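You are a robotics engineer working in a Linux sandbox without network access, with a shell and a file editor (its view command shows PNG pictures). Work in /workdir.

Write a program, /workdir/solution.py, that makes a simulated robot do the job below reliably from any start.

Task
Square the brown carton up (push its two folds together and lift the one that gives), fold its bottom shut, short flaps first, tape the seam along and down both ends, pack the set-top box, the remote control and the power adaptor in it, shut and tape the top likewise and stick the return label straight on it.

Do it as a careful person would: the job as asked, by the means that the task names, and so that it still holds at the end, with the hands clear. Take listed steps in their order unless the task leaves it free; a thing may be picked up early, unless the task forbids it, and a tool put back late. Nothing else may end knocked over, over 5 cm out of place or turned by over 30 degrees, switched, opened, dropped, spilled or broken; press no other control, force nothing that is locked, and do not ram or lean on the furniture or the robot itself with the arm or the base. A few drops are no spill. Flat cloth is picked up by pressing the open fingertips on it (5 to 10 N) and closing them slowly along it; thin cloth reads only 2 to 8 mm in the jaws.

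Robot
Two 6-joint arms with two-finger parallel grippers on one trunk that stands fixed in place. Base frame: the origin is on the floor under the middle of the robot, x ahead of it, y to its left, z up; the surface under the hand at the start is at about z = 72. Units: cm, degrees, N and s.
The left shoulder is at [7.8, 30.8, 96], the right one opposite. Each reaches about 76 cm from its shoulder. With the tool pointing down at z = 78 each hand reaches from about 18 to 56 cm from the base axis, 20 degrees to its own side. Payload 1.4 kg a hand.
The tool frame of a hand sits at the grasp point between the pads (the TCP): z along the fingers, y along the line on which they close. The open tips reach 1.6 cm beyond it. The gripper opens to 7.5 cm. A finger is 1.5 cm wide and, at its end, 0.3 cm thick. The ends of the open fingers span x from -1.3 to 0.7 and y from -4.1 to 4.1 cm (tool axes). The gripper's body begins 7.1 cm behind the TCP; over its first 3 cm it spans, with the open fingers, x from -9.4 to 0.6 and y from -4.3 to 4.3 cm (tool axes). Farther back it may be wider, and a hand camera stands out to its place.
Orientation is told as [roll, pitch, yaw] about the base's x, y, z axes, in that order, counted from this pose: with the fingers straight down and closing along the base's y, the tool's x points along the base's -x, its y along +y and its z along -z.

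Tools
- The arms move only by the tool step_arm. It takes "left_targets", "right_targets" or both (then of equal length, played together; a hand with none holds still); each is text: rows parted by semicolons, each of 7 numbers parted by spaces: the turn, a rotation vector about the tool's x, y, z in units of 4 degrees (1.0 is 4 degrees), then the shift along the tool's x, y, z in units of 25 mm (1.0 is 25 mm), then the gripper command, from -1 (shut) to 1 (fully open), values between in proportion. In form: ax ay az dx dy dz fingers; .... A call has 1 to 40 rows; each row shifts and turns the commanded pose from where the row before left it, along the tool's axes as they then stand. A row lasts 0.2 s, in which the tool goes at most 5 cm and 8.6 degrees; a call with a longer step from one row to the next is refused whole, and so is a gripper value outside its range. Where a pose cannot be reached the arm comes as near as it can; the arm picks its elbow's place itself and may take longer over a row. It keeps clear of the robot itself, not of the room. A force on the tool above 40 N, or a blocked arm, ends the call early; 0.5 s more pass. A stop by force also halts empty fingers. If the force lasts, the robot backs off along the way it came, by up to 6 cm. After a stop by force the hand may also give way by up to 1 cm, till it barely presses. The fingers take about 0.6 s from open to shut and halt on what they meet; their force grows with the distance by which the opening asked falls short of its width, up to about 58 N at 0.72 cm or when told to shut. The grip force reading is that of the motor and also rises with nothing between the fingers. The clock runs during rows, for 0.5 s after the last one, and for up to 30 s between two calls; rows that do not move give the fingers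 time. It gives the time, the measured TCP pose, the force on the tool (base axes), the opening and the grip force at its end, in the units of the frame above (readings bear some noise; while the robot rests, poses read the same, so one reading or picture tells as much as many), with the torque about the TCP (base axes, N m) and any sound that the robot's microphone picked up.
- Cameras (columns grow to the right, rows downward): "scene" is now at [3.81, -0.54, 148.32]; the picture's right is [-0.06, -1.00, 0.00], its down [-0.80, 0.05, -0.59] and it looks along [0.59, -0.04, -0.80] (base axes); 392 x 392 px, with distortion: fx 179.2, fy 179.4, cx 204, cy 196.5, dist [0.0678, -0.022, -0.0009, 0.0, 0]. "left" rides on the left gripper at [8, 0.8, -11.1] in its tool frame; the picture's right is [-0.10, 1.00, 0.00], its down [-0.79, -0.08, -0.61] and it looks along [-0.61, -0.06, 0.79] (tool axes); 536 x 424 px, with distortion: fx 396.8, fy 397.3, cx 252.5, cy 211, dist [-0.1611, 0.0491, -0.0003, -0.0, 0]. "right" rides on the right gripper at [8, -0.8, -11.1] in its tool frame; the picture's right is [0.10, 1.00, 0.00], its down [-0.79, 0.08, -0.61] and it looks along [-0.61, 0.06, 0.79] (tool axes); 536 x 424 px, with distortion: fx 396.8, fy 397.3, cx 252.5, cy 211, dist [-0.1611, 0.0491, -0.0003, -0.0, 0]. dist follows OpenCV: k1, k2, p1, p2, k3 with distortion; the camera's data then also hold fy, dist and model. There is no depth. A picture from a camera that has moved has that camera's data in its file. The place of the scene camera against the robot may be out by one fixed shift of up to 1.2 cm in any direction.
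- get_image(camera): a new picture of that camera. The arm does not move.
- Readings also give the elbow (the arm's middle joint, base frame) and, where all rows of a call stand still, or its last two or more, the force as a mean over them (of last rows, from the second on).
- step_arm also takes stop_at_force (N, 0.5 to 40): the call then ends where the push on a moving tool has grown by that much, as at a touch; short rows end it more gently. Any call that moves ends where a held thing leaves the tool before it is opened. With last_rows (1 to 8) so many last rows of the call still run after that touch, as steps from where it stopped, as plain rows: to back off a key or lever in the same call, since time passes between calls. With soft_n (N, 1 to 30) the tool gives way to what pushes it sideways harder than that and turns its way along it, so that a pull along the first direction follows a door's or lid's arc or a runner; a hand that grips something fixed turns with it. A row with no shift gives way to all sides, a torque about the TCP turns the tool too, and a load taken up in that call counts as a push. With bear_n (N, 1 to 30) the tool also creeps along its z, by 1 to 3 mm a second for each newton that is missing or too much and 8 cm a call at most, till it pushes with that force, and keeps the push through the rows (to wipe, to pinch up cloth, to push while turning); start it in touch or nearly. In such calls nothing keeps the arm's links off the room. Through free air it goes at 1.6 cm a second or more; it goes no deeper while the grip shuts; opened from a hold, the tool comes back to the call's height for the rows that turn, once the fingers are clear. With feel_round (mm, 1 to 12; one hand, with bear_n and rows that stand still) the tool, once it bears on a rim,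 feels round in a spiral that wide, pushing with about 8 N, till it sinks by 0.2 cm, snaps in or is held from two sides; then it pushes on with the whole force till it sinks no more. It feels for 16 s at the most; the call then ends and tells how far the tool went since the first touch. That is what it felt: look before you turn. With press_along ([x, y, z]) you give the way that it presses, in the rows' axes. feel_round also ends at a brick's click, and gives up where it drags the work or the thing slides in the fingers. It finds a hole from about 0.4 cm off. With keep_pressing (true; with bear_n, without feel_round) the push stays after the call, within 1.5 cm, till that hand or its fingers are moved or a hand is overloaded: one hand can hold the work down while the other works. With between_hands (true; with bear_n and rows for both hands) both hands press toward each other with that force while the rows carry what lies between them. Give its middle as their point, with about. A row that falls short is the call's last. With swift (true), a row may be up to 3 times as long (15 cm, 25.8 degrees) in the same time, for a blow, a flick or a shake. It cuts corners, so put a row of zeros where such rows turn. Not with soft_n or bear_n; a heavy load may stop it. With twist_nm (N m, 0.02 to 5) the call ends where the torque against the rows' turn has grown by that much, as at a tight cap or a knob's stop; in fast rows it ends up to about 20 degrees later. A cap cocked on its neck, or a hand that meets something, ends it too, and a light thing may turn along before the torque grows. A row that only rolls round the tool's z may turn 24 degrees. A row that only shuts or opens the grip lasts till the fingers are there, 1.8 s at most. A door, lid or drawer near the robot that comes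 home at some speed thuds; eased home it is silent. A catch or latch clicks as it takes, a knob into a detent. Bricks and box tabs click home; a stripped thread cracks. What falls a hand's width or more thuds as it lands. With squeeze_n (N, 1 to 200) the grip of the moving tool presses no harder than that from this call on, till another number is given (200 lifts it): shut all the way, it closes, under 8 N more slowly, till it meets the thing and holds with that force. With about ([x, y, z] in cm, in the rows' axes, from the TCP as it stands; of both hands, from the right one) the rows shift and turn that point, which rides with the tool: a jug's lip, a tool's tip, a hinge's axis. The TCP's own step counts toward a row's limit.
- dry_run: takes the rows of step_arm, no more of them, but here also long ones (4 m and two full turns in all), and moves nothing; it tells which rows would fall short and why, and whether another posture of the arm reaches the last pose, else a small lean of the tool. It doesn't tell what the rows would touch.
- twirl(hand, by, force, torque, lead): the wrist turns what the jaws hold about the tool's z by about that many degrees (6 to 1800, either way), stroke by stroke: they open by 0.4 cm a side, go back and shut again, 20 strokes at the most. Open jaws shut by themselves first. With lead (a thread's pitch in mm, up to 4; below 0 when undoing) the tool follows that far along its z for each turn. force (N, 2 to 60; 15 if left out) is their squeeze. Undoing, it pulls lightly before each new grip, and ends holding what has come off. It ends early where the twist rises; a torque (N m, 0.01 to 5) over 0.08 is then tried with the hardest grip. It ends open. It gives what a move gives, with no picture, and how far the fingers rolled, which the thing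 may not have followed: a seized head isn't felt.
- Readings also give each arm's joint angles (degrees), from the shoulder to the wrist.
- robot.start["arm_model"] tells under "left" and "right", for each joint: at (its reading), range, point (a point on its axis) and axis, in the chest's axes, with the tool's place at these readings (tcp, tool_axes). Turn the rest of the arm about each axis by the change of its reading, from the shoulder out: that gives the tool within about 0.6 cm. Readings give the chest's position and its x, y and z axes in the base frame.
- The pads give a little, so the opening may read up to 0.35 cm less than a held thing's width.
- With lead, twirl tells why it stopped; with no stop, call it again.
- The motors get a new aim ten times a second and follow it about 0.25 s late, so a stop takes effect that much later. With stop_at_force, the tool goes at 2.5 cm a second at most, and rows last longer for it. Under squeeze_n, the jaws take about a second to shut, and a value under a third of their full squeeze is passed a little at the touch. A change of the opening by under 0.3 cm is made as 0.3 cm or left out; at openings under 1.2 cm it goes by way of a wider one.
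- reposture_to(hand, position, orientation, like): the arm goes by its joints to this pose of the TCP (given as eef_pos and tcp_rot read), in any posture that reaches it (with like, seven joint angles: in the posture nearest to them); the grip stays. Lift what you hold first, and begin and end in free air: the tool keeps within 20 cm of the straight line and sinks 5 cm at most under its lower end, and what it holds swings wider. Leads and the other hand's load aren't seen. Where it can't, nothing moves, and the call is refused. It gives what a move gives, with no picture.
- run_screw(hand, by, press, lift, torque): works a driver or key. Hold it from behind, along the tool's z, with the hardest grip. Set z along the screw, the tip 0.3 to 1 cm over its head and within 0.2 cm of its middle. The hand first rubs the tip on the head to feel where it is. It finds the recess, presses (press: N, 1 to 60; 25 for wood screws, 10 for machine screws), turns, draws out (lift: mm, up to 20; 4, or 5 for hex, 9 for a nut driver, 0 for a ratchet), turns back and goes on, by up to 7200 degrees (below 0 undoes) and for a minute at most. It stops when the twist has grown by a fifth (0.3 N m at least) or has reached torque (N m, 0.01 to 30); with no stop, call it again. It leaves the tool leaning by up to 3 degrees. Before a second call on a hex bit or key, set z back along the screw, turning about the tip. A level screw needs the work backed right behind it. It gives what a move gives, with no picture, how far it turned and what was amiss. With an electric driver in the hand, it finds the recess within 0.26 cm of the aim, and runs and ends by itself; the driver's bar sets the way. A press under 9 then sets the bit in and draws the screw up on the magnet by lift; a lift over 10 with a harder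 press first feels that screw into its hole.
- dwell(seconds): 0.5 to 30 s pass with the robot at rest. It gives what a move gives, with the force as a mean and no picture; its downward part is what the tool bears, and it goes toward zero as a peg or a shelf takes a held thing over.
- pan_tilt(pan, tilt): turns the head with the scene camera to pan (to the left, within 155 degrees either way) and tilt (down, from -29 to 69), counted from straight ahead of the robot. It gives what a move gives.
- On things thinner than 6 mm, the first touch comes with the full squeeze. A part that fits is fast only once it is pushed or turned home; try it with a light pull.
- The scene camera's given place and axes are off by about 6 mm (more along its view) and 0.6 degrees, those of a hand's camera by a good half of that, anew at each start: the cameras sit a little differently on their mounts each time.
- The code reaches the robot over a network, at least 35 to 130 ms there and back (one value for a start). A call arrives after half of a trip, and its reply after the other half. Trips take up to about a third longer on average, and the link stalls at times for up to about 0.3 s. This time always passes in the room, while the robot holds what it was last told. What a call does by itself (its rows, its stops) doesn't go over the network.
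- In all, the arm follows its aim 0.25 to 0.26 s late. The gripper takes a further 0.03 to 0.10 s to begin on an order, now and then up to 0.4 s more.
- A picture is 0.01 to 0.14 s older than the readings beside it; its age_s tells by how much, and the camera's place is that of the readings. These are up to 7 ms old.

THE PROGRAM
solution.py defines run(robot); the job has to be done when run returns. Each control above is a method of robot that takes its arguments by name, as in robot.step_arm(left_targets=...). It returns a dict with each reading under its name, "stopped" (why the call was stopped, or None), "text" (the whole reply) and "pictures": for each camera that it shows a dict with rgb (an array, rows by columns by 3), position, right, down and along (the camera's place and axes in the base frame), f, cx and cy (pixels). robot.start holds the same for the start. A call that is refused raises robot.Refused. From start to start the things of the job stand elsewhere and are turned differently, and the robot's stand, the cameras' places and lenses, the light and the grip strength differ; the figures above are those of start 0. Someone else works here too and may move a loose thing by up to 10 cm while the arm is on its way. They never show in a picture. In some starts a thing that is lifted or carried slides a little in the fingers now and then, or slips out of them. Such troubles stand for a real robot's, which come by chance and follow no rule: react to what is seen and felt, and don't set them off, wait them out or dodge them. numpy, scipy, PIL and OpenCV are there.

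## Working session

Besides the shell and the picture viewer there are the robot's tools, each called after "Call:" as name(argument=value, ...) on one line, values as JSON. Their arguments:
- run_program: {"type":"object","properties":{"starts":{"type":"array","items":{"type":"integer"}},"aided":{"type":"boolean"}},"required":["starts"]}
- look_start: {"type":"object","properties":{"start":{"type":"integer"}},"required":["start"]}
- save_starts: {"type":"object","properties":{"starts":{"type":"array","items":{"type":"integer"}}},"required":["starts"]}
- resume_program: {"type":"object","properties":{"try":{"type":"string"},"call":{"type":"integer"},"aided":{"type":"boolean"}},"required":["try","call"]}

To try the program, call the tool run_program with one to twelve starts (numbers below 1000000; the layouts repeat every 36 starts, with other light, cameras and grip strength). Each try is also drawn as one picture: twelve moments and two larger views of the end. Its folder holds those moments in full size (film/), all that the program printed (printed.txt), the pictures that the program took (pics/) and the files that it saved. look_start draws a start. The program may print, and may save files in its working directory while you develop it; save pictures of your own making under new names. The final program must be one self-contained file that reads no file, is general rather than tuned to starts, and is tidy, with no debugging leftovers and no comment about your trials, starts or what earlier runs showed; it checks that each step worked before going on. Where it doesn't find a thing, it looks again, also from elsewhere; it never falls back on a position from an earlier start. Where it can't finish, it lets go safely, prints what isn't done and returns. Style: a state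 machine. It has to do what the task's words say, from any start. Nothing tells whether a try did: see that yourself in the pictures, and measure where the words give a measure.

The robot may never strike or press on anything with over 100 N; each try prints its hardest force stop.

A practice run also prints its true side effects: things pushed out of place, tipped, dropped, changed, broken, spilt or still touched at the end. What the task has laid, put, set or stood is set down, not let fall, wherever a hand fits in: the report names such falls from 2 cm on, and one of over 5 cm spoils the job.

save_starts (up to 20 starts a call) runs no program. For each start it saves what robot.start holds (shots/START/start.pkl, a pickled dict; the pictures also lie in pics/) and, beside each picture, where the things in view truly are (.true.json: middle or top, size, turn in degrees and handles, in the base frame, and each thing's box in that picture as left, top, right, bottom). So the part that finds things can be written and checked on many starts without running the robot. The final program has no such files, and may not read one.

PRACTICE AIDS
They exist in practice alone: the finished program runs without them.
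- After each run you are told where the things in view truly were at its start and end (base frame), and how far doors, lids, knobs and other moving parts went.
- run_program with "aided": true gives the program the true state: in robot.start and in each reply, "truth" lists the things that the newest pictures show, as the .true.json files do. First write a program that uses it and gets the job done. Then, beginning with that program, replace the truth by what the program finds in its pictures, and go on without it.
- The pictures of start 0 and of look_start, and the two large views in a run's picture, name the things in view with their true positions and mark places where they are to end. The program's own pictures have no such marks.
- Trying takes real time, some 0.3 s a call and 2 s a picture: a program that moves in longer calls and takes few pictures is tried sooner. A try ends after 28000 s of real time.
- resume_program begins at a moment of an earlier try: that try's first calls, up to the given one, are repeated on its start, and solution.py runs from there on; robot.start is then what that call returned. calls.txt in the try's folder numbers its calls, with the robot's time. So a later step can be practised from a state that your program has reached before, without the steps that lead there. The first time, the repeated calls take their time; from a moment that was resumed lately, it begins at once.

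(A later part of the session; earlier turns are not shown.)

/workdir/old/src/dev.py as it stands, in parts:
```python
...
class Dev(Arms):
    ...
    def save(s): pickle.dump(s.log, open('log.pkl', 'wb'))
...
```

```bash
cd /workdir && cat src/moves.py src/ways.py
```

```text
# ---------------------------------------------------------------- handling things

class Roller:
    """Leads the roller of the gun in the right hand round the carton, and learns on the way where the faces lie."""

    def __init__(self, arms, carton):
        self.arms, self.carton, self.shift = arms, carton, np.zeros(3)

    def aim(self, row):
        return roller_aim(self.carton, *row).but(self.shift)

    def roll(self, *rows):
        """Tape is laid only along a straight line, so the roller is steered after each short step; tells what was heard."""
        arms, carton = self.arms, self.carton
        arms.heard = ""
        for row in rows:
            start, goal = arms.aim["right"].but(-self.shift), roller_aim(carton, *row)
            count = math.ceil(max(norm(goal.point - start.point) / 2.1, norm(rotvec(start.R.T @ goal.R)) / 7.5, 0.1))
            for k in range(1, count + 1):
                arrived = arms.move({"right": start.towards(goal, k / count).but(self.shift)}, speed=0.7)
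                point = arms.now("right").point
                if not arrived or norm(self.shift) > 5 or abs((arms.aim["right"].point - point) @ carton.along) > 3.8:
                    raise Trouble("the gun has met something")
                self.shift = self.shift - np.clip((point - carton.at) @ carton.away, -0.6, 0.6) * carton.away
        if abs(arms.opening("right") - Gun.width) > 0.8:
            raise Trouble("the tape gun has slipped")
        return arms.heard

    def bear(self, *rows):
        """Ends with the roller pressed on a face, which from then on counts as lying where it was met."""
        heard = self.roll(*rows, rows[-1])
        self.shift = self.shift - np.clip(self.arms.lag("right"), -2.2, 2.2) * unit(self.arms.aim["right"].push)
        return heard

    def start(self):
        """Sticks the tape's end to the far wall and lays it up to the middle of the seam."""
        if "rip" not in self.bear(*TAPE_START[1:]) + self.bear(*TAPE_UP):
            raise Trouble("the tape has not stuck to the end wall")
        self.roll(*TAPE_ON)

    def finish(self):
        """Lays the tape on and down the near wall, and cuts it by rocking the gun onto its blade."""
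        self.bear(*TAPE_DOWN[1:])
        up = TAPE_DOWN[-1][1]
        for _ in range(6):
            rest = self.arms.now("right").point[2] - self.shift[2] - self.carton.height - TAIL
            if rest < 0.3:
                break
            up -= min(0.7 * rest + 0.1, 1.2)
            self.roll((12.4, up, 49, -4.5, 1))
        if not any("snap" in self.roll((12.4, up, lean, -4, 1)) for lean in (42, 36, 29, 21)):
            print("the blade was not heard to cut")
        self.arms.move({"right": [self.aim(row) for row in TAPE_OFF[:2]]}, speed=0.7)

    def tear_off(self):
        """Draws the gun aside till the tape parts."""
        carton, now = self.carton, self.arms.now("right")
        clear = now.slack(np.sign((now.point - carton.at) @ carton.along) * 2 * carton.along + 2 * Z, 0)
        self.arms.move({"right": [clear, clear.but(4 * Z - 12 * carton.away)]}, speed=1.5)


class Handler(Planner):
    """The moves that the steps are made of."""

    def go(self, ways, **options):
        if not self.arms.move(ways, **options):
            raise Trouble("an arm was stopped")

    def through(self, stops, **options):
        """Moves through a list of stops, each with an aim for the same hands."""
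        self.go({hand: [stop[hand] for stop in stops] for hand in stops[0]}, **options)

    def holding(self, hand):
        return hand in self.held and abs(self.arms.opening(hand) - self.held[hand][0].width) < 0.8

    def pick(self, thing, grasp):
        arms, hand, gap = self.arms, grasp.hand, min(WIDEST, thing.width + 3)
        self.rest(OTHER[hand])
        self.come_to(thing, {hand: grasp.hover(thing, gap)})
        self.go({hand: grasp.aim(thing, gap).but(3.5 * Z)}, speed=2)
        self.look_closely(thing, hand)
        self.go({hand: grasp.aim(thing, gap).but(3.2 * Z)})
        self.go({hand: grasp.aim(thing, gap)}, speed=1)
        arms.settle(hand, tries=1)
        arms.grip(hand, 0)
        self.held[hand] = (thing, grasp)
        if not self.holding(hand):
            raise Trouble(f"the {thing.name} was missed")
        arms.load[hand] = grasp.load(thing)
        self.go({hand: grasp.hover(thing, 0)}, speed=1.5)
        self.check_hold(hand)

    def check_hold(self, hand):
        if not self.holding(hand):
            raise Trouble(f"the {self.held[hand][0].name} has slipped out")

    def release(self, hand, place, gap):
        """Opens the hand on a thing that has come to stand at a place."""
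        thing, _ = self.held.pop(hand)
        vars(thing).update(vars(place))
        self.arms.load[hand] = Load()
        self.arms.grip(hand, gap)

    def put(self, hand, place):
        arms, (thing, grasp) = self.arms, self.held[hand]
        arms.travel({hand: grasp.hover(place, 0)}, self.obstacles())
        self.check_hold(hand)
        self.go({hand: grasp.aim(place, 0).but(2 * Z)}, speed=2)
        arms.settle(hand)
        self.go({hand: grasp.aim(place, 0).but(-0.3 * Z)}, speed=0.6)
        self.release(hand, place, min(WIDEST, thing.width + 3))
        self.go({hand: grasp.hover(place, None)}, speed=2)

    def direct_grasp(self, thing, wanted):
        grasp, spare = best_of(wanted, lambda grasp: [self.grasp_room(grasp, thing, thing)], 1.0)
        return grasp if spare > 0.15 else None

    def move_over(self, thing, grasp, place):
        self.pick(thing, grasp)
        self.put(grasp.hand, place)
        self.rest()
        self.locate(thing, self.views())

    def relay(self, thing, wanted, ideal):
        """Sets a thing where one of the wanted grasps can take it, or draws it nearer if no hand can pinch it."""
        plan = self.plan_relay(thing, wanted, ideal)
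        if plan is not None:
            self.move_over(thing, *plan)
        elif isinstance(thing, Item):
            self.draw_near(thing)
        else:
            raise Trouble(f"the {thing.name} is out of reach")

    def take(self, thing, wanted, ideal):
        """Takes a thing with one of the wanted grasps, after moving it to where that can be done; tells the hand."""
        for _ in range(4):
            grasp = self.direct_grasp(thing, wanted)
            if grasp is not None:
                self.pick(thing, grasp)
                return grasp.hand
            self.relay(thing, wanted, ideal)
        raise Trouble(f"the {thing.name} cannot be taken")

    def drag(self, thing, goal, points, push):
        """Slides a thing over the table under the fingertips."""
        frames, spare = self.plan_drag(thing, goal, points)
        if spare < -0.3:
            raise Trouble(f"the {thing.name} is out of reach")

        def stop(share, up=0.0, push=0.0):
            return {hand: dragging_aim(thing.towards(goal, share), points[hand], frames[hand], up, push) for hand in points}

        self.come_to(thing, stop(0, 5))
        self.through([stop(0, 1), stop(0, 0, push)], speed=1, hold=1)
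        self.through([stop(share, 0, push) for share in np.linspace(0.2, 1, 5)], speed=1, hold=2)
        self.through([stop(1), stop(1, 5)], speed=1.5)
        vars(thing).update(at=goal.at, yaw=goal.yaw)

    def draw_near(self, item):
        """Drags an item to the nearest place where a hand can pinch it."""
        grasps = [Grasp(hand, point, R) for point, R in item.holds() for hand in SIDE if abs(R[2, 1]) < 0.05]

        def spares(option):
            place, hand = option
            yield 0.5 + min(self.space(item, item.towards(place, share)) + 2 * (share < 0.3) for share in np.linspace(0.1, 1, 10))
            yield max(self.grasp_room(grasp, item, place) for grasp in grasps)
            yield self.plan_drag(item, place, {hand: 0 * X})[1]

        places = self.places(item, np.arange(26, 66, 3), np.arange(-60, 28, 3), [item.yaw], lambda place: norm(place.at - item.at), 2)
        (place, hand), _ = best_of(((place, hand) for place in places if norm(place.at - item.at) > 3 for hand in SIDE), spares, 1.0)
        self.rest(OTHER[hand])
        self.drag(item, place, {hand: 0.5 * item.R.T @ unit(item.at - place.at)}, 4)
        self.rest()
        self.locate(item, self.views())

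    def lead(self, goal):
        """Holds the carton between the fingertips by its end walls and leads it to a goal."""
        arms, carton = self.arms, self.carton
        frames, spare = self.plan_clamp(carton, goal)
        if spare < -0.8:
            raise Trouble("the carton is out of reach")

        def stop(stage, off=0.0, push=0.0, up=0.0):
            return {hand: clamp_aim(hand, frames[hand], stage, off, push).but(up * Z) for hand in SIDE}

        def check_span():
            if abs(norm(arms.now("left").tip - arms.now("right").tip) - Carton.LENGTH) > 1.8:
                self.go({hand: arms.now(hand).slack(3 * SIDE[hand] * carton.along, 0) for hand in SIDE}, speed=1.5)
                raise Trouble("the carton is not between the fingers")

        self.come_to(carton, stop(Stage(carton, goal, 0), 3.2, up=2))
        way, push = stages(carton, goal), 7 if carton.taped or goal.tumbles > carton.tumbles else 4
        self.go(stop(way[0], 2), speed=2)
        arms.settle(*SIDE)
        self.through([stop(way[0]), stop(way[0], push=push)], speed=0.7, hold=2)
        for part in (way[1:4], way[4:]):
            check_span()
            self.through([stop(stage, push=push) for stage in part], speed=1.5, spin=4, hold=2 * (part[-1] is way[-1]))
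        self.through([stop(way[-1]), stop(way[-1], 2.5), stop(way[-1], 3.2, up=2)], speed=1.5)
        vars(carton).update(at=goal.at, yaw=goal.yaw)
        self.rest()

    def clear_area(self, place):
        """Moves an item that is in the way of a place for the carton; tells whether there was one that could be moved."""
        self.reserved = [Block(block.centre, block.size + 4, block.R) for block in place.blocks()]
        try:
            for item in self.items:
                if item.floor == TABLE and clearance(item.balls(), place.blocks()) < 1.8:
                    for hands in (["right"], SIDE):
                        plan = self.plan_relay(item, [Grasp(hand, *hold) for hold in item.holds(12) for hand in hands], item.at)
                        if plan is not None:
                            self.move_over(item, *plan)
                            return True
            return False
        finally:
            self.reserved = []

    def make_ready(self, yaws, spare):
        """Slides the carton to a place where the next step has room, unless it stands at one."""
        now = spare(self.carton)
        while now < 0.4:
            goal, then = self.plan_station(self.carton, yaws, spare)
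            if then < 0.45 and self.clear_area(self.carton.but(at=STATION - 2 * Y, yaw=yaws[0])):
                now = spare(self.carton)
                continue
            if then > now + 0.2:
                self.lead(goal)
                self.look_round()
            return

    def fold(self, flaps, way):
        """Bends two flaps in from outside and holds them till the creases have set; tells how far both went."""
        arms, carton = self.arms, self.carton
        frames, spare = self.plan_folding(carton, flaps)
        if spare < -1:
            raise Trouble("the flaps are out of reach")

        def stop(angle, off=0.0, push=0.0, up=0.0):
            return {hand: flap_aim(carton, k, frames[hand], angle, off, push and push + extra[hand]).but(up * Z) for hand, k in flaps.items()}

        extra, passed = dict.fromkeys(SIDE, 0.0), [0]
        self.come_to(carton, stop(0, 2.5, up=3))
        self.go(stop(0, 1.8), speed=2)
        arms.settle(*SIDE)
        self.go(stop(0), speed=1)
        for angle, push in way:
            if not arms.move(stop(angle, push=push), speed=1) or any(arms.lag(hand) > 1.8 and extra[hand] > 4 for hand in SIDE):
                break
            passed.append(angle)
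            extra = {hand: float(np.clip(extra[hand] + 2.5 * arms.lag(hand), 0, 5)) for hand in SIDE}
        else:
            arms.dwell(20)
            if max(map(arms.lag, SIDE)) > 1.5:
                passed.pop()
        back = [stop(angle - 4) for angle in passed[::-1] if angle >= 75] or [stop(passed[-1], 0.5)]
        self.through(back + [stop(min(75, passed[-1]), up=4), stop(0, 2.5, up=3)], speed=1.5)
        carton.flaps, carton.skew = carton.flaps.copy(), 0.0
        carton.flaps[list(flaps.values())] = np.clip(0.68 * (passed[-1] - 13), carton.flaps[list(flaps.values())], 88)
        self.rest()
        return passed[-1]

    def find_fallen(self, thing):
        """Finds a thing that has slipped out of a hand; an item that was over the open carton lies in it."""
        carton = self.carton
        if isinstance(thing, Item) and isinstance(carton, Carton) and carton.tumbles == 3 and carton.covers(thing.at):
            thing.floor = TABLE + 0.7
        else:
            self.locate(thing, self.views())

    def let_go(self):
        """Backs both hands off, sets down what they hold and brings them to rest."""
        arms, fallen = self.arms, []
        for hand in SIDE:
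            aim = arms.aim[hand] = arms.now(hand).but(gap=arms.gap[hand])
            if hand in self.held and not self.holding(hand):
                fallen.append(self.held[hand][0])
                self.release(hand, fallen[-1].but(at=level(aim.tip)), min(5.0, fallen[-1].width + 3))
            ways = [arms.aim[hand].but(7 * unit(Z - share * aim.R[:, 2])) for share in (1, 0, 5)] + [arms.aim[hand].but(up * Z) for up in (3, 0)]
            arms.move({hand: best_of(ways, lambda way: [room(hand, way, self.obstacles())], 1.0)[0]}, speed=1.5)
        for hand in list(self.held):
            self.put(hand, self.held[hand][0])
        self.rest()
        for thing in fallen:
            self.find_fallen(thing)


# ---------------------------------------------------------------- the ways of the hands round the carton

class Grasp:
    """A hand's hold on a thing: the TCP's place and the tool's frame, both in the thing's own frame."""

    def __init__(self, hand, point, R):
        self.hand, self.point, self.R = hand, point, R

    def aim(self, thing, gap):
        return Aim(level(thing.at, thing.floor) + thing.R @ self.point, thing.R @ self.R, gap)

    def hover(self, thing, gap):
        return self.aim(thing, gap).but(7 * Z)

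    def load(self, thing):
        aim = self.aim(thing, 0)
        return Load(placed(thing.balls(), -aim.R.T @ aim.p, aim.R.T), thing.weight, self.R.T @ (thing.middle - self.point))


def dragging_aim(thing, point, R, up=0.0, push=0.0):
    """A fingertip on the top of a thing, at a point of the thing's own frame."""
    return tip_at(level(thing.at, thing.height + 0.7 * abs(R[2, 0]) + up) + thing.R @ point, R, push=-push * Z)


def squaring_aim(hand, flat, pitch, angle, push=0.0, down=0.0):
    """A fingertip's edge on one fold of the flat carton, level with its crease, as the fold that gives rises by an angle."""
    along, (cos, sin, _) = heading(flat.yaw), heading(angle)
    tip, chord = flat.at + (TABLE + 0.2) * Z - 18.8 * along, unit((22 + 15 * cos) * along + 15 * sin * Z)
    if hand == "left":
        lean, force = 33, push * level(chord) - (0.15 * push + 1.5) * (push > 0) * Z
    else:
        lean, force = -28, -push * chord - down * Z
        tip = tip + (22.6 + 15 * cos) * along + (0.38 + 15 * sin) * Z
    return tip_at(tip, turn(Z, flat.yaw + 90) @ turn(X, -lean) @ turn(Y, -pitch) @ DOWN, push=force)


def leaning_wall(flat):
    """The end wall of a flat carton that is bent past square."""
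    return Block((-24.7, 0, TABLE + 4.2), (15, 25, 0.5), turn(Y, 34)).placed(flat.at, flat.R)


class Stage:
    """The carton on its way to a goal, which may lie a tumble ahead: its yaw, its bulk and where it is held.

    For a tumble it is held by its centre of mass, where it follows the turn of the hands. It comes down on an
    edge while moving forward, so that the table tips it the rest of the way."""

    TIPPING, SLIDING = ((0, 0.5, 0), (0, 1.0, -1.2), (0, 1.5, -0.6)), (-1.5, 2.2, -1.5, 2.2)
    TURNS, RUN_UPS = (75, 66, 66), (8, 5, 4)
    TUMBLE = ((0, 0, 0), (0.2, 0.6, 0.25), (0.45, 0.9, 0.5), (0.75, 0.9, 0.75), (1, 0.7, 1), (1, 0, 0.5), (1, -0.3, 0))

    def __init__(self, carton, goal, k):
        bulk, point = carton.bulk()[0], self.SLIDING[carton.tumbles] * Z
        step, self.turn, tilt, lift, back = carton.towards(goal, k / 6), 0.0, 0.0, 0.0, 0.0
        if goal.tumbles > carton.tumbles:
            share, lift, back = self.TUMBLE[k] * vec(1, 1, self.RUN_UPS[carton.tumbles])
            step, self.turn, point = carton.towards(goal, share), share * self.TURNS[carton.tumbles], self.TIPPING[carton.tumbles]
            tilt = np.interp(k, (4, 5, 6), (self.turn, 0.65 * self.turn + 31.5, 90))
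        R, middle = step.R @ turn(X, tilt), bulk.centre - carton.height * Z
        centre = level(step.at - back * step.away, TABLE + np.abs(R[2]) @ bulk.size / 2 - R[2] @ middle + lift)
        self.yaw, self.bulk, self.point = step.yaw, Block(middle, bulk.size).placed(centre, R), centre + R @ point


def stages(carton, goal):
    return [Stage(carton, goal, k) for k in range(len(Stage.TUMBLE))]


def clamp_aim(hand, R, stage, off=0.0, push=0.0):
    """The end of a finger's back on an end wall. R is told in the carton's frame."""
    out = SIDE[hand] * heading(stage.yaw)
    point = stage.point + (Carton.LENGTH / 2 + 0.6 * abs(R[0, 0]) + off) * out
    return tip_at(point, turn(Z, stage.yaw) @ turn(X, stage.turn) @ R, push=-push * out)


def flap_aim(carton, k, R, angle, off=0.0, push=0.0):
    """A fingertip on the outer face of a flap, near its free edge. The hands lean apart where the short flaps come closest."""
    hinge, out, length = carton.hinge(k)
    R = turn(np.cross(Z, out), (k < 2) * np.interp(angle, (6, 36, 90, 128, 152), (0, 11, 11, 0, -6))) @ R
    cos, sin, _ = heading(angle)
    normal = cos * out + sin * Z
    thickness = 0.25 + 0.8 * abs(R[:, 0] @ normal) + 0.3 * abs(R[:, 1] @ normal)
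    reach = length - np.interp(angle, (15, 40, 90, 120), (1.7, 1.2, 1.7, 1.4))
    point = hinge + reach * (cos * Z - sin * out) + (off + thickness) * normal
    return tip_at(point - 1.3 * (k < 2) * carton.away, R, push=-push * normal)


SHORT_FLAPS, LONG_FLAPS = {"left": 1, "right": 0}, {"left": 3, "right": 2}
SHORT_FOLD = ((6, 3), (14, 5), (24, 6), (36, 6), (50, 6), (70, 6), (90, 6), (110, 6), (128, 6), (140, 6), (152, 6))
LONG_FOLD = ((6, 4), (14, 7), (24, 8), (36, 8), (50, 8), (65, 8), (80, 8), (90, 9))


def flap_block(carton, k, angle, inward):
    """A flap, made thicker on its inner or its outer side."""
    hinge, out, length = carton.hinge(k)
    cos, sin, _ = heading(angle)
    R = np.column_stack([cos * out + sin * Z, np.cross(Z, out), cos * Z - sin * out])
    return Block(hinge + R @ (-1 if inward else 0.7, 0, length / 2), (2, carton.WIDTH if k < 2 else carton.LENGTH, length), R)


TAIL = 0.3
TAPE_START = ((-15, TAIL, -10, 0, 0), (-12.6, TAIL, -10, 1, 0), (-12.4, TAIL, -10, 5, 0))
TAPE_UP = ((-12.4, TAIL, -10, 5.5, 0), (-12.4, 4.2, -10, 5, 0), (-12.4, 4.9, -10, 2.5, 0), (-12.3, 6.5, -10, 1, 0), (-10.7, 6.7, -9, 0, 0),
           (-10.3, 6.1, -8, 0, 2), (-10.2, 6.1, -8, 0, 6))
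TAPE_ON = ((-10.2, 6.1, -8, 0, 7), (1, 6.1, 0, 0, 7))
TAPE_DOWN = ((5.5, 6.1, 10, 0, 7), (7, 6.1, 14, 0, 7), (9.5, 6.1, 48, 0, 6.5), (10.6, 6.1, 49, 0, 5), (13.6, 6.1, 49, 0, 3), (13.6, 3.6, 49, 0, 0),
             (12.4, 3.4, 49, -2, 0), (12.4, 3.4, 49, -4.5, 0))
TAPE_OFF = ((13.5, 0.5, 32, 0, 0), (15.5, 1, 34, 0, 0), (15.5, 9, 30, 0, 0), (4, 10.5, 10, 0, 0), (-8, 10.5, -5, 0, 0))


def roller_aim(carton, along, up, lean, forward=0.0, down=0.0):
    """The hand that has the gun's roller at a point from the carton's middle, the handle leant along the seam."""
    cos, sin, _ = heading(lean)
    gun = np.column_stack([-cos * Z - sin * carton.along, sin * Z - cos * carton.along, -carton.away])
    grip, R = gun @ (Gun.HANDLE - Gun.ROLLER), gun @ Gun.TAPING
    return Aim(carton.centre + along * carton.along + up * Z + grip, R, 0.0, forward * carton.along - down * Z, -R.T @ grip)


def straddle_aim(carton, R, up, push=0.0):
    """Open fingers on both long flaps, by the end of the seam."""
    return tip_at(carton.rim + (6.8 - 0.05 * push) * carton.along + up * Z, R, np.interp(up, (0.7, 3.4), (4.8, 6.8)), -push * Z)


def steady_aim(carton, R, back, push=0.0):
    """A fingertip on the far flap, behind the gun."""
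    return tip_at(carton.rim + carton.along + 6 * carton.away + 0.4 * Z + back * unit(Z - 1.5 * R[:, 2]), R, push=-push * Z)


def pinch_frame(side, slant, pitch):
    """One finger above a label and one below, in the label's frame."""
    return turn(Y, pitch) @ turn(Z, slant) @ axes(X, side * Y)


def peeling_aim(feeder, R, back, gap=0.0):
    way = unit(R[:, 2] * (1, 0, 1))
    return tip_at(feeder.point(Label.PINCH - 0.6 * abs(R[0, 0]) * X - back * way), feeder.R @ R, gap)


def label_place(carton, across):
    """Where the label goes: lengthwise on the middle of a long flap."""
    return Label(carton.at + across * carton.away, carton.yaw + 180).but(floor=carton.rim[2], height=carton.rim[2], known=True)


def laying_aim(label, R, up, gap=0.0, back=0.0):
    """The fingers that hold the label's one end so high over its place, while its other end stays put."""
    free = 5 - Label.PINCH[0]
    return tip_at(label.point((5 - math.sqrt(free ** 2 - min(up, 4.2) ** 2) - back) * X + up * Z), label.R @ R, gap)


def dab_aim(label, R, along, across=0.0, up=0.0, push=0.0):
    return tip_at(label.point(vec(along, across, up + 0.7 * abs(R[2, 0]))), R, push=-push * Z)


def dabs(label, R, rows, columns):
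    """The aims of a fingertip that presses on each spot of a grid in turn."""
    return [dab_aim(label, R, along, across, up, push) for along in rows for across in columns
            for up, push in ((1.2, 0), (0, 0), (0, 6), (0, 6), (0, 0), (1.2, 0))]


def packed(item, carton, along, across, floor, yaw):
    return item.but(at=carton.at + along * carton.along + across * carton.away, yaw=carton.yaw + yaw, floor=floor)


def packing_way(grasp, place, carton, lean, gap=0.0):
    """The hand's way down the middle of the open carton and then aside to an item's place, leant off the far flap."""
    last = grasp.aim(place, gap)
    last = tip_at(last.tip + math.sin(math.radians(lean)) * place.width / 2 * Z, turn(carton.along, -lean) @ last.R, gap)
    across = (place.at - carton.at) @ carton.away
    top = carton.rim[2] + carton.LONG_FLAP + 1.5 - place.floor
    middle = -(across - 0.2 * lean) * carton.away
    return [last.but(middle + top * Z), last.but(middle + 6 * Z), last.but(4 * Z), last]


def carton_walls(carton):
    """The four walls of the upright carton, each with its open flap. The long flaps yield a little."""
    blocks = []
    for k in range(4):
        hinge, out, length = carton.hinge(k)
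        thickness, width, aside = (3.3, carton.WIDTH, 1.5) if k < 2 else (0.3, carton.LENGTH, 0.9)
        middle = hinge + (length - carton.DEPTH) / 2 * Z + aside * out
        blocks.append(Block(middle, (thickness, width, length + carton.DEPTH), turn(Z, bearing(out))))
    return blocks
```

```bash
cd /workdir && cat src/arms.py src/bench.py; ls runs/142_start2/pics | tail -5
```

```text
# ---------------------------------------------------------------- moving the arms

STIFFNESS = vec(78, 78, 78, 10, 10, 10)
FRICTION_LAG = vec(0.25, 0.7, 0.5, 0.45, 0.45, 0.4)
SAFE_LOW, SAFE_HIGH = LIMITS[:, 0] + vec(1, 1, 16, 0.7, 3, 1), LIMITS[:, 1] - vec(1, 1, 1, 0.7, 3, 1)
WIDEST = 7.5


class Load:
    """What a hand holds, in its tool frame: outline, weight and centre of mass."""

    def __init__(self, balls=NOTHING, weight=0.0, middle=TIP):
        self.balls, self.weight, self.middle = balls, weight, middle


def bend(hand, q, aim, load):
    """How far the joints' command has to lie beyond their angles for an aim's push and a load."""
    torque = np.cross(aim.R @ aim.at, aim.push) + np.cross(aim.R @ load.middle, load.weight * Z)
    wrench = 0.01 * np.r_[np.degrees(aim.push + load.weight * Z), torque]
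    return np.degrees(jacobian(hand, q).T @ wrench / STIFFNESS)


def commanded_angles(hand, aim, load=Load()):
    q = solve_arm(hand, aim.p, aim.R)[0]
    return q + bend(hand, q, aim, load)


class Arms:
    """Moves the soft arms: makes up for the joints' offsets and friction, and bends the command for a wanted push."""

    def __init__(self, robot):
        self.robot, self.reply, self.heard = robot, robot.start, ""
        self.offset = {hand: np.zeros(6) for hand in SIDE}
        self.trim = {hand: np.zeros(6) for hand in SIDE}
        self.load = {hand: Load() for hand in SIDE}
        self.gap = {hand: min(WIDEST, self.opening(hand)) for hand in SIDE}
        self.sent, self.aim, self.lead, self.last_q = {}, {}, {}, {}
        for hand in SIDE:
            self.resync(hand)

    def reading(self, hand):
        R = Rotation.from_euler("xyz", self.reply[hand + "_tcp_rot"], degrees=True).as_matrix() @ DOWN
        return vec(*self.reply[hand + "_eef_pos"]), R

    def angles(self, hand):
        return solve_arm(hand, *self.reading(hand))[0] + self.offset[hand]

    def now(self, hand):
        return Aim(*arm_pose(hand, self.angles(hand)), self.opening(hand), at=self.aim[hand].at if hand in self.aim else TIP)

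    def opening(self, hand):
        return float(self.reply[hand + "_opening"])

    def lag(self, hand):
        """How far a pushing hand has stayed short of its aim."""
        return float((self.aim[hand].point - self.now(hand).point) @ unit(self.aim[hand].push))

    def balls(self, hand):
        return arm_balls(hand, self.now(hand), self.load[hand].balls)

    def resync(self, hand):
        """Takes up the measured pose as the one to go on from."""
        self.sent[hand], self.aim[hand] = self.reading(hand), self.now(hand).but(gap=self.gap[hand])
        self.last_q[hand], self.lead[hand] = self.angles(hand), np.zeros(6)

    def command(self, hand, aim):
        q = np.clip(solve_arm(hand, aim.p, aim.R)[0], SAFE_LOW - 3, SAFE_HIGH + 3)
        self.lead[hand] = np.clip(self.lead[hand] + 2.0 * (q - self.last_q[hand]), -FRICTION_LAG, FRICTION_LAG)
        self.last_q[hand] = q
        q = q + bend(hand, q, aim, self.load[hand]) - self.offset[hand] + self.lead[hand] + self.trim[hand]
        return arm_pose(hand, np.clip(q, SAFE_LOW, SAFE_HIGH))

    def rows(self, steps):
        """For equally long lists of aims the rows to send, each with the pose that it commands."""
        rows, poses = {hand: [] for hand in steps}, {hand: [self.sent[hand]] for hand in steps}
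        for aims in zip(*steps.values()):
            legs = {hand: (*poses[hand][-1], *self.command(hand, aim)) for hand, aim in zip(steps, aims)}
            parts = max(math.ceil(max(norm(p - p0) / 4.8, norm(rotvec(R0.T @ R)) / 8.3, 0.1)) for p0, R0, p, R in legs.values())
            for (hand, (p0, R0, p, R)), aim in zip(legs.items(), aims):
                self.gap[hand] = self.gap[hand] if aim.gap is None else aim.gap
                self.aim[hand], spin = aim.but(gap=self.gap[hand]), rotvec(R0.T @ R) / parts
                for k in range(1, parts + 1):
                    shift = poses[hand][-1][1].T @ (p - p0) / parts
                    rows[hand].append(" ".join("%.5f" % v for v in (*spin / 4, *shift / 2.5, 2 * self.gap[hand] / WIDEST - 1)))
                    poses[hand].append((p0 + (p - p0) * k / parts, R0 @ from_rotvec(spin * k)))
        return {hand: list(zip(rows[hand], poses[hand][1:])) for hand in steps}

    def play(self, steps, slack=3.0):
        """Runs equally long lists of aims; False if the robot stopped early or ended far short of them.

        After a stop the robot goes on from the measured poses of both hands, after a shortfall from that of the one."""
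        rows = self.rows(steps)
        for first in range(0, len(next(iter(rows.values()))), 40):
            part = {hand: rows[hand][first:first + 40] for hand in steps}
            self.reply = self.robot.step_arm(**{hand + "_targets": "; ".join(row for row, _ in part[hand]) for hand in steps})
            self.sent.update({hand: part[hand][-1][1] for hand in steps})
            self.heard += "".join(line for line in self.reply["text"].splitlines() if "heard" in line)
            short = [hand for hand in SIDE if self.reply["stopped"] or f"{hand} hand out of reach" in self.reply["text"]]
            for hand in short:
                self.resync(hand)
            if short:
                if self.reply["stopped"] or any(norm(self.now(hand).p - aims[-1].p) > slack for hand, aims in steps.items()):
                    return False
                return slack <= 1 or self.play({hand: aims[-1:] for hand, aims in steps.items()}, 1.0)
        return True

    def move(self, ways, speed=3.0, spin=7.0, hold=0):
        """Straight moves through one or more aims for each hand; speed and spin are those of one row."""
        ways = {hand: way if isinstance(way, list) else [way] for hand, way in ways.items()}
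        steps, before = {hand: [] for hand in ways}, dict(self.aim)
        for aims in zip(*ways.values()):
            count = max(math.ceil(max(norm(aim.p - before[hand].p) / speed, norm(rotvec(before[hand].R.T @ aim.R)) / spin,
                                      norm(aim.push - before[hand].push) / 3.0, 0.1)) for hand, aim in zip(ways, aims))
            for hand, aim in zip(ways, aims):
                steps[hand] += [before[hand].towards(aim, k / count) for k in range(1, count + 1)]
                before[hand] = aim
        return self.play({hand: s + s[-1:] * hold for hand, s in steps.items()})

    def swing_steps(self, hand, way, goal, speed=4.0):
        """The aims of a move by the joints, with a short halt at each corner."""
        steps, q0 = [], self.last_q[hand]
        for q1 in way:
            poses = [arm_pose(hand, q0 + (q1 - q0) * k / 8) for k in range(9)]
            count = math.ceil(8 / speed * max(max(norm(p1 - p0), norm(rotvec(R0.T @ R1)) / 1.9, 0.01)
                                              for (p0, R0), (p1, R1) in zip(poses, poses[1:])))
            steps += [Aim(*arm_pose(hand, q0 + (q1 - q0) * min(k / count, 1))) for k in range(1, count + 2)]
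            q0 = q1
        return steps[:-1] + [goal]

    def settle(self, *hands, tolerance=0.2, tries=3):
        """Corrects what is left between the aims and the measured poses, in free air."""
        for _ in range(tries):
            off = [hand for hand in hands if norm(self.now(hand).point - self.aim[hand].point) > tolerance]
            if not off:
                return
            for hand in off:
                error = np.clip(self.last_q[hand] - self.angles(hand), -3, 3)
                wanted = np.where(np.abs(error) > 0.12, np.sign(error) * FRICTION_LAG, self.lead[hand])
                turned = np.abs(wanted - self.lead[hand]) > FRICTION_LAG
                self.trim[hand] = np.clip(self.trim[hand] + np.where(turned, 0.6, 0.9) * error, -4, 4)
                self.lead[hand] = np.where(turned, 0.6 * wanted, self.lead[hand])
            self.play({hand: [self.aim[hand]] for hand in off})

    def grip(self, hand, gap):
        return self.play({hand: [self.aim[hand].but(gap=gap)] * 4})

    def dwell(self, seconds):
        self.reply = self.robot.dwell(seconds=seconds)

    def travel(self, goals, blocks):
        """Swings the hands to their aims, round the blocks and round each other."""
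        stands = {hand: self.balls(hand) for hand in SIDE}
        steps = {}
        for hand, goal in goals.items():
            held, other = self.load[hand].balls, stands[OTHER[hand]]
            start = self.aim[hand].but(gap=self.opening(hand))
            way = find_way(hand, start, goal.but(gap=start.gap), lambda aim: room(hand, aim, blocks, held=held, other=other, ease=1.5))
            steps[hand] = self.swing_steps(hand, way, goal)
            stands[hand] = arm_balls(hand, goal, held)
        longest = max(map(len, steps.values()))
        together = {hand: s + s[-1:] * (longest - len(s)) for hand, s in steps.items()}
        if len(steps) == 2 and all(apart(*(arm_balls(hand, together[hand][k], self.load[hand].balls) for hand in SIDE)) > 5
                                   for k in range(0, longest, 2)):
            arrived = self.play(together)
        else:
            arrived = all(self.play({hand: s}) for hand, s in steps.items())
        if not arrived:
            raise Trouble("an arm was stopped on its way")


# ---------------------------------------------------------------- knowing where things are

class Moved(Trouble):
    """A thing is no longer where it was when the move was planned."""


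class Bench:
    """What is known of the table and the things on it, and the ways to look at them and get to them."""

    def __init__(self, robot):
        self.arms = Arms(robot)
        self.eyes = Eyes(self.arms)
        self.table, self.carton, self.gun, self.feeder = None, FlatCarton(), Gun(), Feeder()
        self.items, self.held, self.reserved = [SetTopBox(), Remote(), Adaptor()], {}, []
        self.label, self.gun_home = None, None

    def things(self):
        """The things that stand on the table."""
        held = [thing for thing, _ in self.held.values()]
        return [thing for thing in (self.carton, self.gun, self.feeder, *self.items) if thing.floor == TABLE and thing not in held]

    def others(self, *but):
        return [self.table.leaflet] + [block for thing in self.things() if thing.known and thing not in but for block in thing.blocks()]

    def obstacles(self, *but):
        if self.table is None:
            return [Block.between((0, -200, 0), (200, 200, TABLE + 10))]
        beside = Block.between((self.table.front + 5, -200, 0), (200, self.table.right - 8, TABLE + 14))
        return [TABLE_TOP, beside, *self.others(*but)]

    def rest(self, *hands):
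        self.arms.travel({hand: rest_aim(hand) for hand in hands or SIDE}, self.obstacles())

    def views(self, *hands):
        return [self.eyes.view(camera) for camera in ("scene", *hands)]

    def cleared(self, view, thing):
        """A view without the other things that could hide a thing or be taken for it."""
        known = [other for other in self.things() if other.known and other is not thing]
        if isinstance(thing, Card):
            known = [other for other in known if other is self.gun or norm(other.at - view.at) < norm(thing.at - view.at)]
        blocks = [block for other in known if other is not self.carton for block in other.blocks()] + [self.table.leaflet] * (thing.name != "carton")
        view = view.without([block.balls(50) for block in blocks], 0.2)
        if isinstance(thing, Item):
            view.open &= self.table.inside(view.spots(TABLE)) > 0.3
        if self.carton in known and isinstance(self.carton, Carton) and thing.floor == TABLE:
            look = self.carton.look(view)
            view.open &= ~(look.cover(self.carton.faces()) & (cv2.morphologyEx(look.likeness, cv2.MORPH_CLOSE, np.ones((7, 7))) > 0.3))
        return view

    def best_fit(self, guesses, views, within):
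        """Of some guesses at a thing, the one that fits the views best within some distance of its place; and how well."""
        spots, found = plan_spots(TABLE), []
        for guess in guesses:
            allowed = (self.table.inside(spots) > -1) & (np.linalg.norm(spots - level(guess.at, TABLE), axis=-1) < within)
            looks = [guess.look(view) for view in views]
            above = [look for look in looks[1:] if look.view.at[2] > guess.height + 14 and look.agreement(guess.faces())[0] > 0.3]
            starts = [guess] * guess.known + [searched(guess, look, allowed) for look in looks[:1] + above]
            for k, start in enumerate(starts):
                if all(start.way_from(before) > 2 for before in starts[:k]):
                    thing = fitted(start, looks)
                    seen, filled = np.array([look.agreement(thing.faces()) for look in looks]).T
                    found.append((sum(look.score(thing.faces()) for look in looks), seen @ filled / max(seen.sum(), 0.5), thing))
        return max(found, key=lambda entry: entry[0])[:0:-1]

    def spot(self, thing, views, guesses=None, within=14.0):
        """Brings what is known of a thing up to date, if the views show it."""
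        views = [self.cleared(view, thing) for view in views]
        found, quality = self.best_fit(guesses or [thing], views, within if thing.known else 200)
        if quality >= 0.5:
            thing.__class__, thing.__dict__ = type(found), dict(vars(found), known=True)
        return quality >= 0.5

    def locate(self, thing, views, guesses=None):
        """Finds a thing in the views, or else anywhere on the table with the arms out of the way, or else from close by."""
        if self.spot(thing, views, guesses, 200 if isinstance(thing, Item) else 14):
            return
        self.rest()
        views = self.views()
        if self.spot(thing, views, guesses, 200):
            return
        for hand in SIDE:
            if hand not in self.held:
                target = level(thing.at, TABLE) if thing.known else vec(self.table.front + 25, self.table.left - 44 + 24 * SIDE[hand], TABLE)
                for aim in self.eyes.lookouts(hand, target, self.obstacles(), 2, (30, 48), (25, 80)):
                    self.arms.travel({hand: aim}, self.obstacles())
                    if self.spot(thing, [self.eyes.view(hand)], guesses, 200):
                        return
                self.rest(hand)
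        raise Trouble(f"the {thing.name} is not to be seen")

    def follow(self, things, views):
        """Finds again those of some things that are seen to have left their place; tells whether there were any."""
        moved = False
        for thing in things:
            if thing is not self.carton and thing.shows:
                shares = [thing.look(self.cleared(view, thing)).agreement(thing.faces()) for view in views if view.takes_in(thing.faces())]
                if max((filled for seen, filled in shares if seen > 0.6), default=1) < 0.5:
                    before = thing.but()
                    moved |= self.spot(thing, views) and thing.way_from(before) > 2
        return moved

    def look_round(self, guesses=None):
        """Finds the carton, and any other thing that has left its place."""
        views = self.views()
        self.locate(self.carton, views, guesses)
        self.follow(self.things(), views)
        return views[0]

    def come_to(self, thing, aims, touched=()):
        """Brings the hands to their aims near a thing and looks once more at it."""
        self.arms.travel(aims, self.obstacles(*touched))
        self.look_closely(thing, *aims)

    def check_unmoved(self, thing):
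        seen = thing.but()
        if self.spot(seen, self.views()) and seen.way_from(thing) > 2:
            vars(thing).update(vars(seen))
            raise Moved(f"the {thing.name} has been moved")

    def look_closely(self, thing, *hands):
        before = thing.but()
        self.arms.settle(*hands)
        views = self.views(*hands)
        if not self.spot(thing, views):
            raise Trouble(f"the {thing.name} is not to be seen")
        if thing.way_from(before) > 3:
            raise Moved(f"the {thing.name} has been moved")
        tips = [level(self.arms.now(hand).tip) for hand in hands]
        if self.follow([other for other in self.things() if other is not thing and cdist([other.at], tips).min() < 22], views):
            raise Moved("a thing near the hands has been moved")
307_scene.png
308_left.json
308_left.png
309_right.json
309_right.png
```

```bash
cd /workdir && ls runs/142_start2/ runs/142_start2/film; ls runs/142_start2/pics | tail -8; python - <<'E'
from PIL import Image
import glob
fs=sorted(glob.glob('runs/142_start2/pics/30[789]*.png'))
ims=[Image.open(f).convert('RGB') for f in fs]
W=sum(i.width for i in ims)+400
s=Image.new('RGB',(W,800))
x=0
for i in ims:
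    if i.width<500: i=i.resize((784,784))
    s.paste(i,(x,0)); x+=i.width
s.save('v/a.png')
E
grep -v "arm can" runs/142_start2/printed.txt | tail -40 | cut -c1-260
```

```text
runs/142_start2/:
calls.txt
film
film.png
mark_202.pkl
mark_273.pkl
pics
printed.txt
solution.py
spots.pkl

runs/142_start2/film:
00_0s.png
01_23s.png
02_52s.png
03_76s.png
04_102s.png
05_135s.png
06_180s.png
07_231s.png
08_302s.png
09_354s.png
10_387s.png
11_447s.png
260_left.json
260_left.png
307_scene.json
307_scene.png
308_left.json
308_left.png
309_right.json
309_right.png

L[7.6 -0.0 -0.1] z[-0.6 0.0 -0.8] x[0.8 -0.1 -0.6] q[50.0, 29.7, 0.0, 88.9, 22.9, 96.5, 6.3] 
L[2.4 6.6 -0.2] z[-0.5 -0.4 -0.8] x[0.9 -0.1 -0.5] q[32.8, 57.5, 0.0, 41.7, 52.9, 60.4, -6.6] 5.8 6.2 -0.2 d1.4,0.8 r3 | 6.5 6.2 -0.3 d1.2,0.9 r2 | 7.0 6.1 -0.0 d1.2,1.0 r2 | 7.4 6.1 -0.1 d1.3,1.1 r2 | 8.0 6.1 -0.2 d1.2,1.3 r2 | 8.4 6.1 -0.2 d1.3,1.6 r3 | 9.3 
gave up
202 tape: T1 @45,-15,134 e[0.8 0.5 0.0 -1.9] w87/90 f95,-,90,90
Not done: shut and tape its bottom
```

View /workdir/v/a.png

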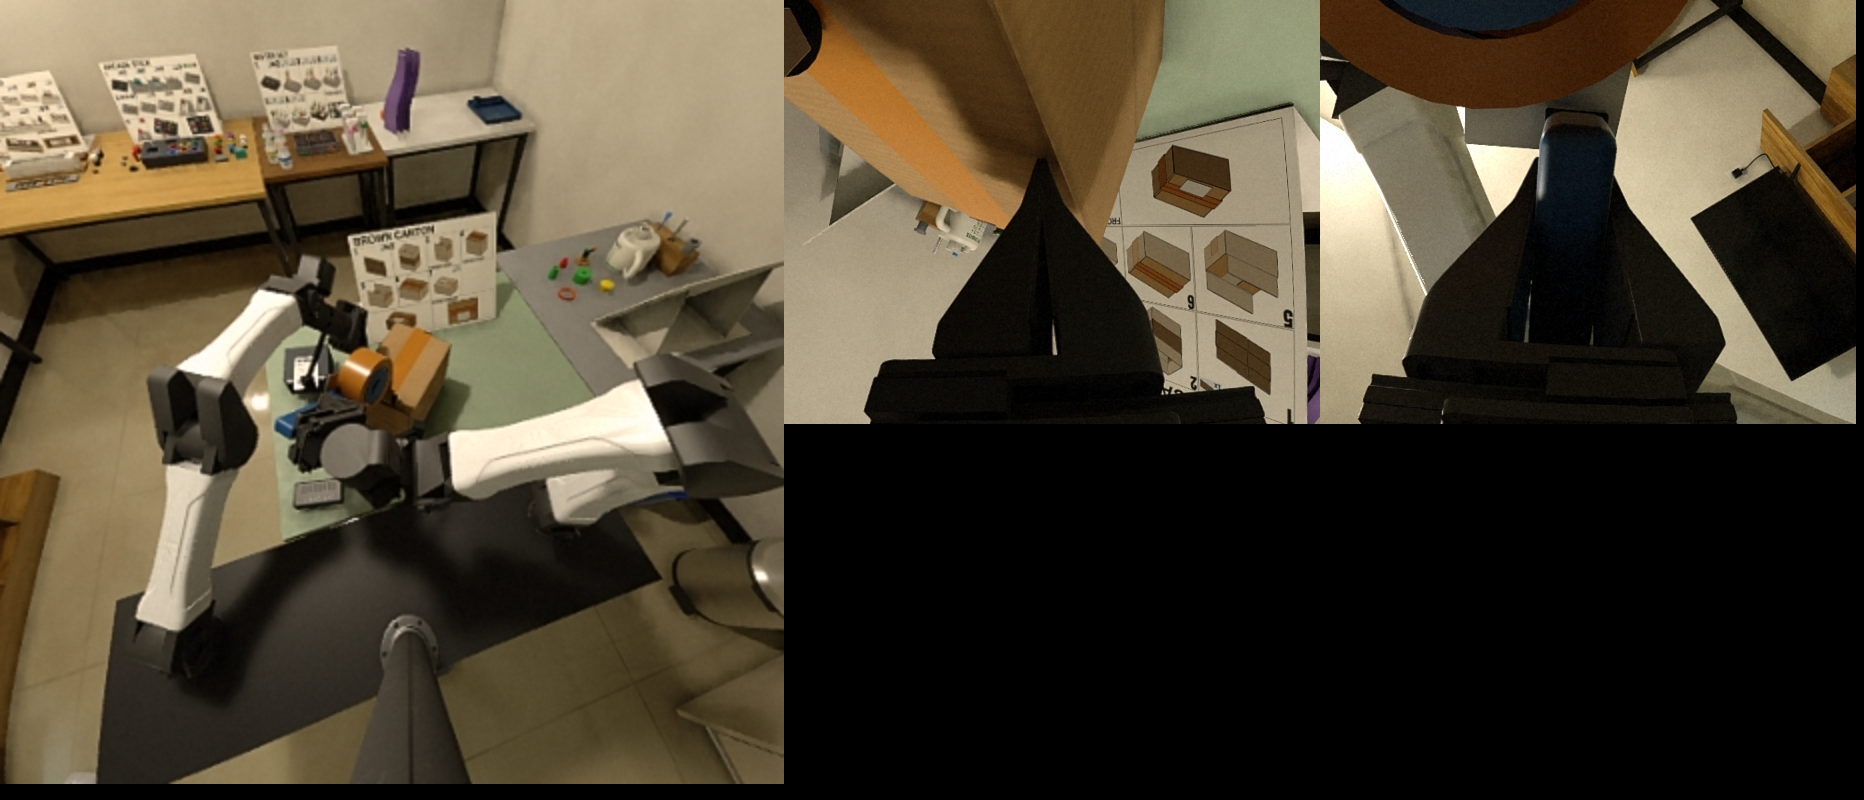

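```bash
cd /workdir && grep -v "arm can" runs/142_start2/printed.txt | cut -c1-900; tail -22 runs/142_start2/calls.txt | cut -c1-330; cat ex/roll.py; cat t_steady.py
```

```text
L[7.6 -0.0 -0.1] z[-0.6 0.0 -0.8] x[0.8 -0.1 -0.6] q[50.0, 29.7, 0.0, 88.9, 22.9, 96.5, 6.3] 
L[2.4 6.6 -0.2] z[-0.5 -0.4 -0.8] x[0.9 -0.1 -0.5] q[32.8, 57.5, 0.0, 41.7, 52.9, 60.4, -6.6] 5.8 6.2 -0.2 d1.4,0.8 r3 | 6.5 6.2 -0.3 d1.2,0.9 r2 | 7.0 6.1 -0.0 d1.2,1.0 r2 | 7.4 6.1 -0.1 d1.3,1.1 r2 | 8.0 6.1 -0.2 d1.2,1.3 r2 | 8.4 6.1 -0.2 d1.3,1.6 r3 | 9.3 6.2 -0.0 d1.4,1.6 r3 | 10.2 6.2 -0.7 d2.1,2.3 r4 | #269 right the arm would meet the other arm; short by; 10.2 6.2 -0.7 d3.6,2.9 r4 | #273 right the arm would meet the other arm; short by; 10.2 6.2 -0.7 d2.0,-12.0 r0 | tape: the gun has met something
gave up
202 tape: T1 @45,-15,134 e[0.8 0.5 0.0 -1.9] w87/90 f95,-,90,90
Not done: shut and tape its bottom
253 422.6 s step_arm
254 424.0 s step_arm
255 425.4 s step_arm
256 426.4 s step_arm
257 427.2 s step_arm
258 428.3 s step_arm
259 429.1 s step_arm
260 430.9 s step_arm
261 432.5 s step_arm
262 434.0 s step_arm
263 435.6 s step_arm
264 437.0 s step_arm
265 438.4 s step_arm
266 439.8 s step_arm
267 440.8 s step_arm
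268 442.0 s step_arm
269 442.8 s step_arm
270 442.9 s get_image
271 443.0 s get_image
272 443.1 s get_image
273 443.9 s step_arm
274 447.0 s pan_tilt
_play = Arms.play
def play(a, steps, *x, **k):
    r = _play(a, steps, *x, **k)
    j = JOB[0] if JOB else None
    if j and j.name == 'tape' and 'right' in j.held and norm(a.aim['right'].at - TIP) > 5:
        c = j.carton; M = np.array([c.along, c.away, Z]); h = a.now('right'); w = steps.get('right', [h])[-1]
        if 'right' in steps and (h.point - c.centre) @ c.along > FROM:
            e = M @ rotvec(h.R @ w.R.T); d = M @ (w.point - h.point)
            print('%.1f %.1f %.1f d%.1f,%.1f r%.0f' % (*(M @ (h.point - c.centre))[[0, 2, 1]], d[0], d[1], norm(e)), end=' | ')
            if 'reach' in a.reply['text'] and not hasattr(j, 'shot'): j.shot = [a.robot.get_image(camera=x) for x in ('scene', 'left', 'right')]
        elif 'left' in steps and len(steps['left']) > 1 and norm(a.aim['left'].push) > 5:
            L = a.now('left'); print('\nL[%s] z[%s] x[%s] q%s' % (f1(M @ (L.tip - c.rim)), f1(M @ L.R[:, 2]), f1(M @ L.R[:, 0]), a.reply['left_joint angles']), end=' ')
    return r
Arms.play = play
JOB = []; FROM = 5
_step = Dev.step
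def step(s, st): JOB[:] = [s]; return _step(s, st)
Dev.step = step
from fake import *
import sys
for m in sys.argv[1:]:
    d, n = m.split(':')
    job = loadmark(d, int(n))
    for dx, dy, yaw in ((0,0,0),(1.5,0,3),(0,-2,0),(2,-2,3)):
        c = job.carton.but(at=job.carton.at+vec(dx,dy,0), yaw=job.carton.yaw+yaw); M = np.array([c.along, c.away, Z])
        a, b, sp = job.plan_taping(c)
        print(m, c.at[:2].round(1), '%.0f %.2f' % (c.yaw, sp), 'z', (M @ b[:,2]).round(2), 'x', (M @ b[:,0]).round(2), [int(solve_arm('left', x.p, x.R)[0][2]) for x in (steady_aim(c, b, 0), steady_aim(c, b, 5))])
```

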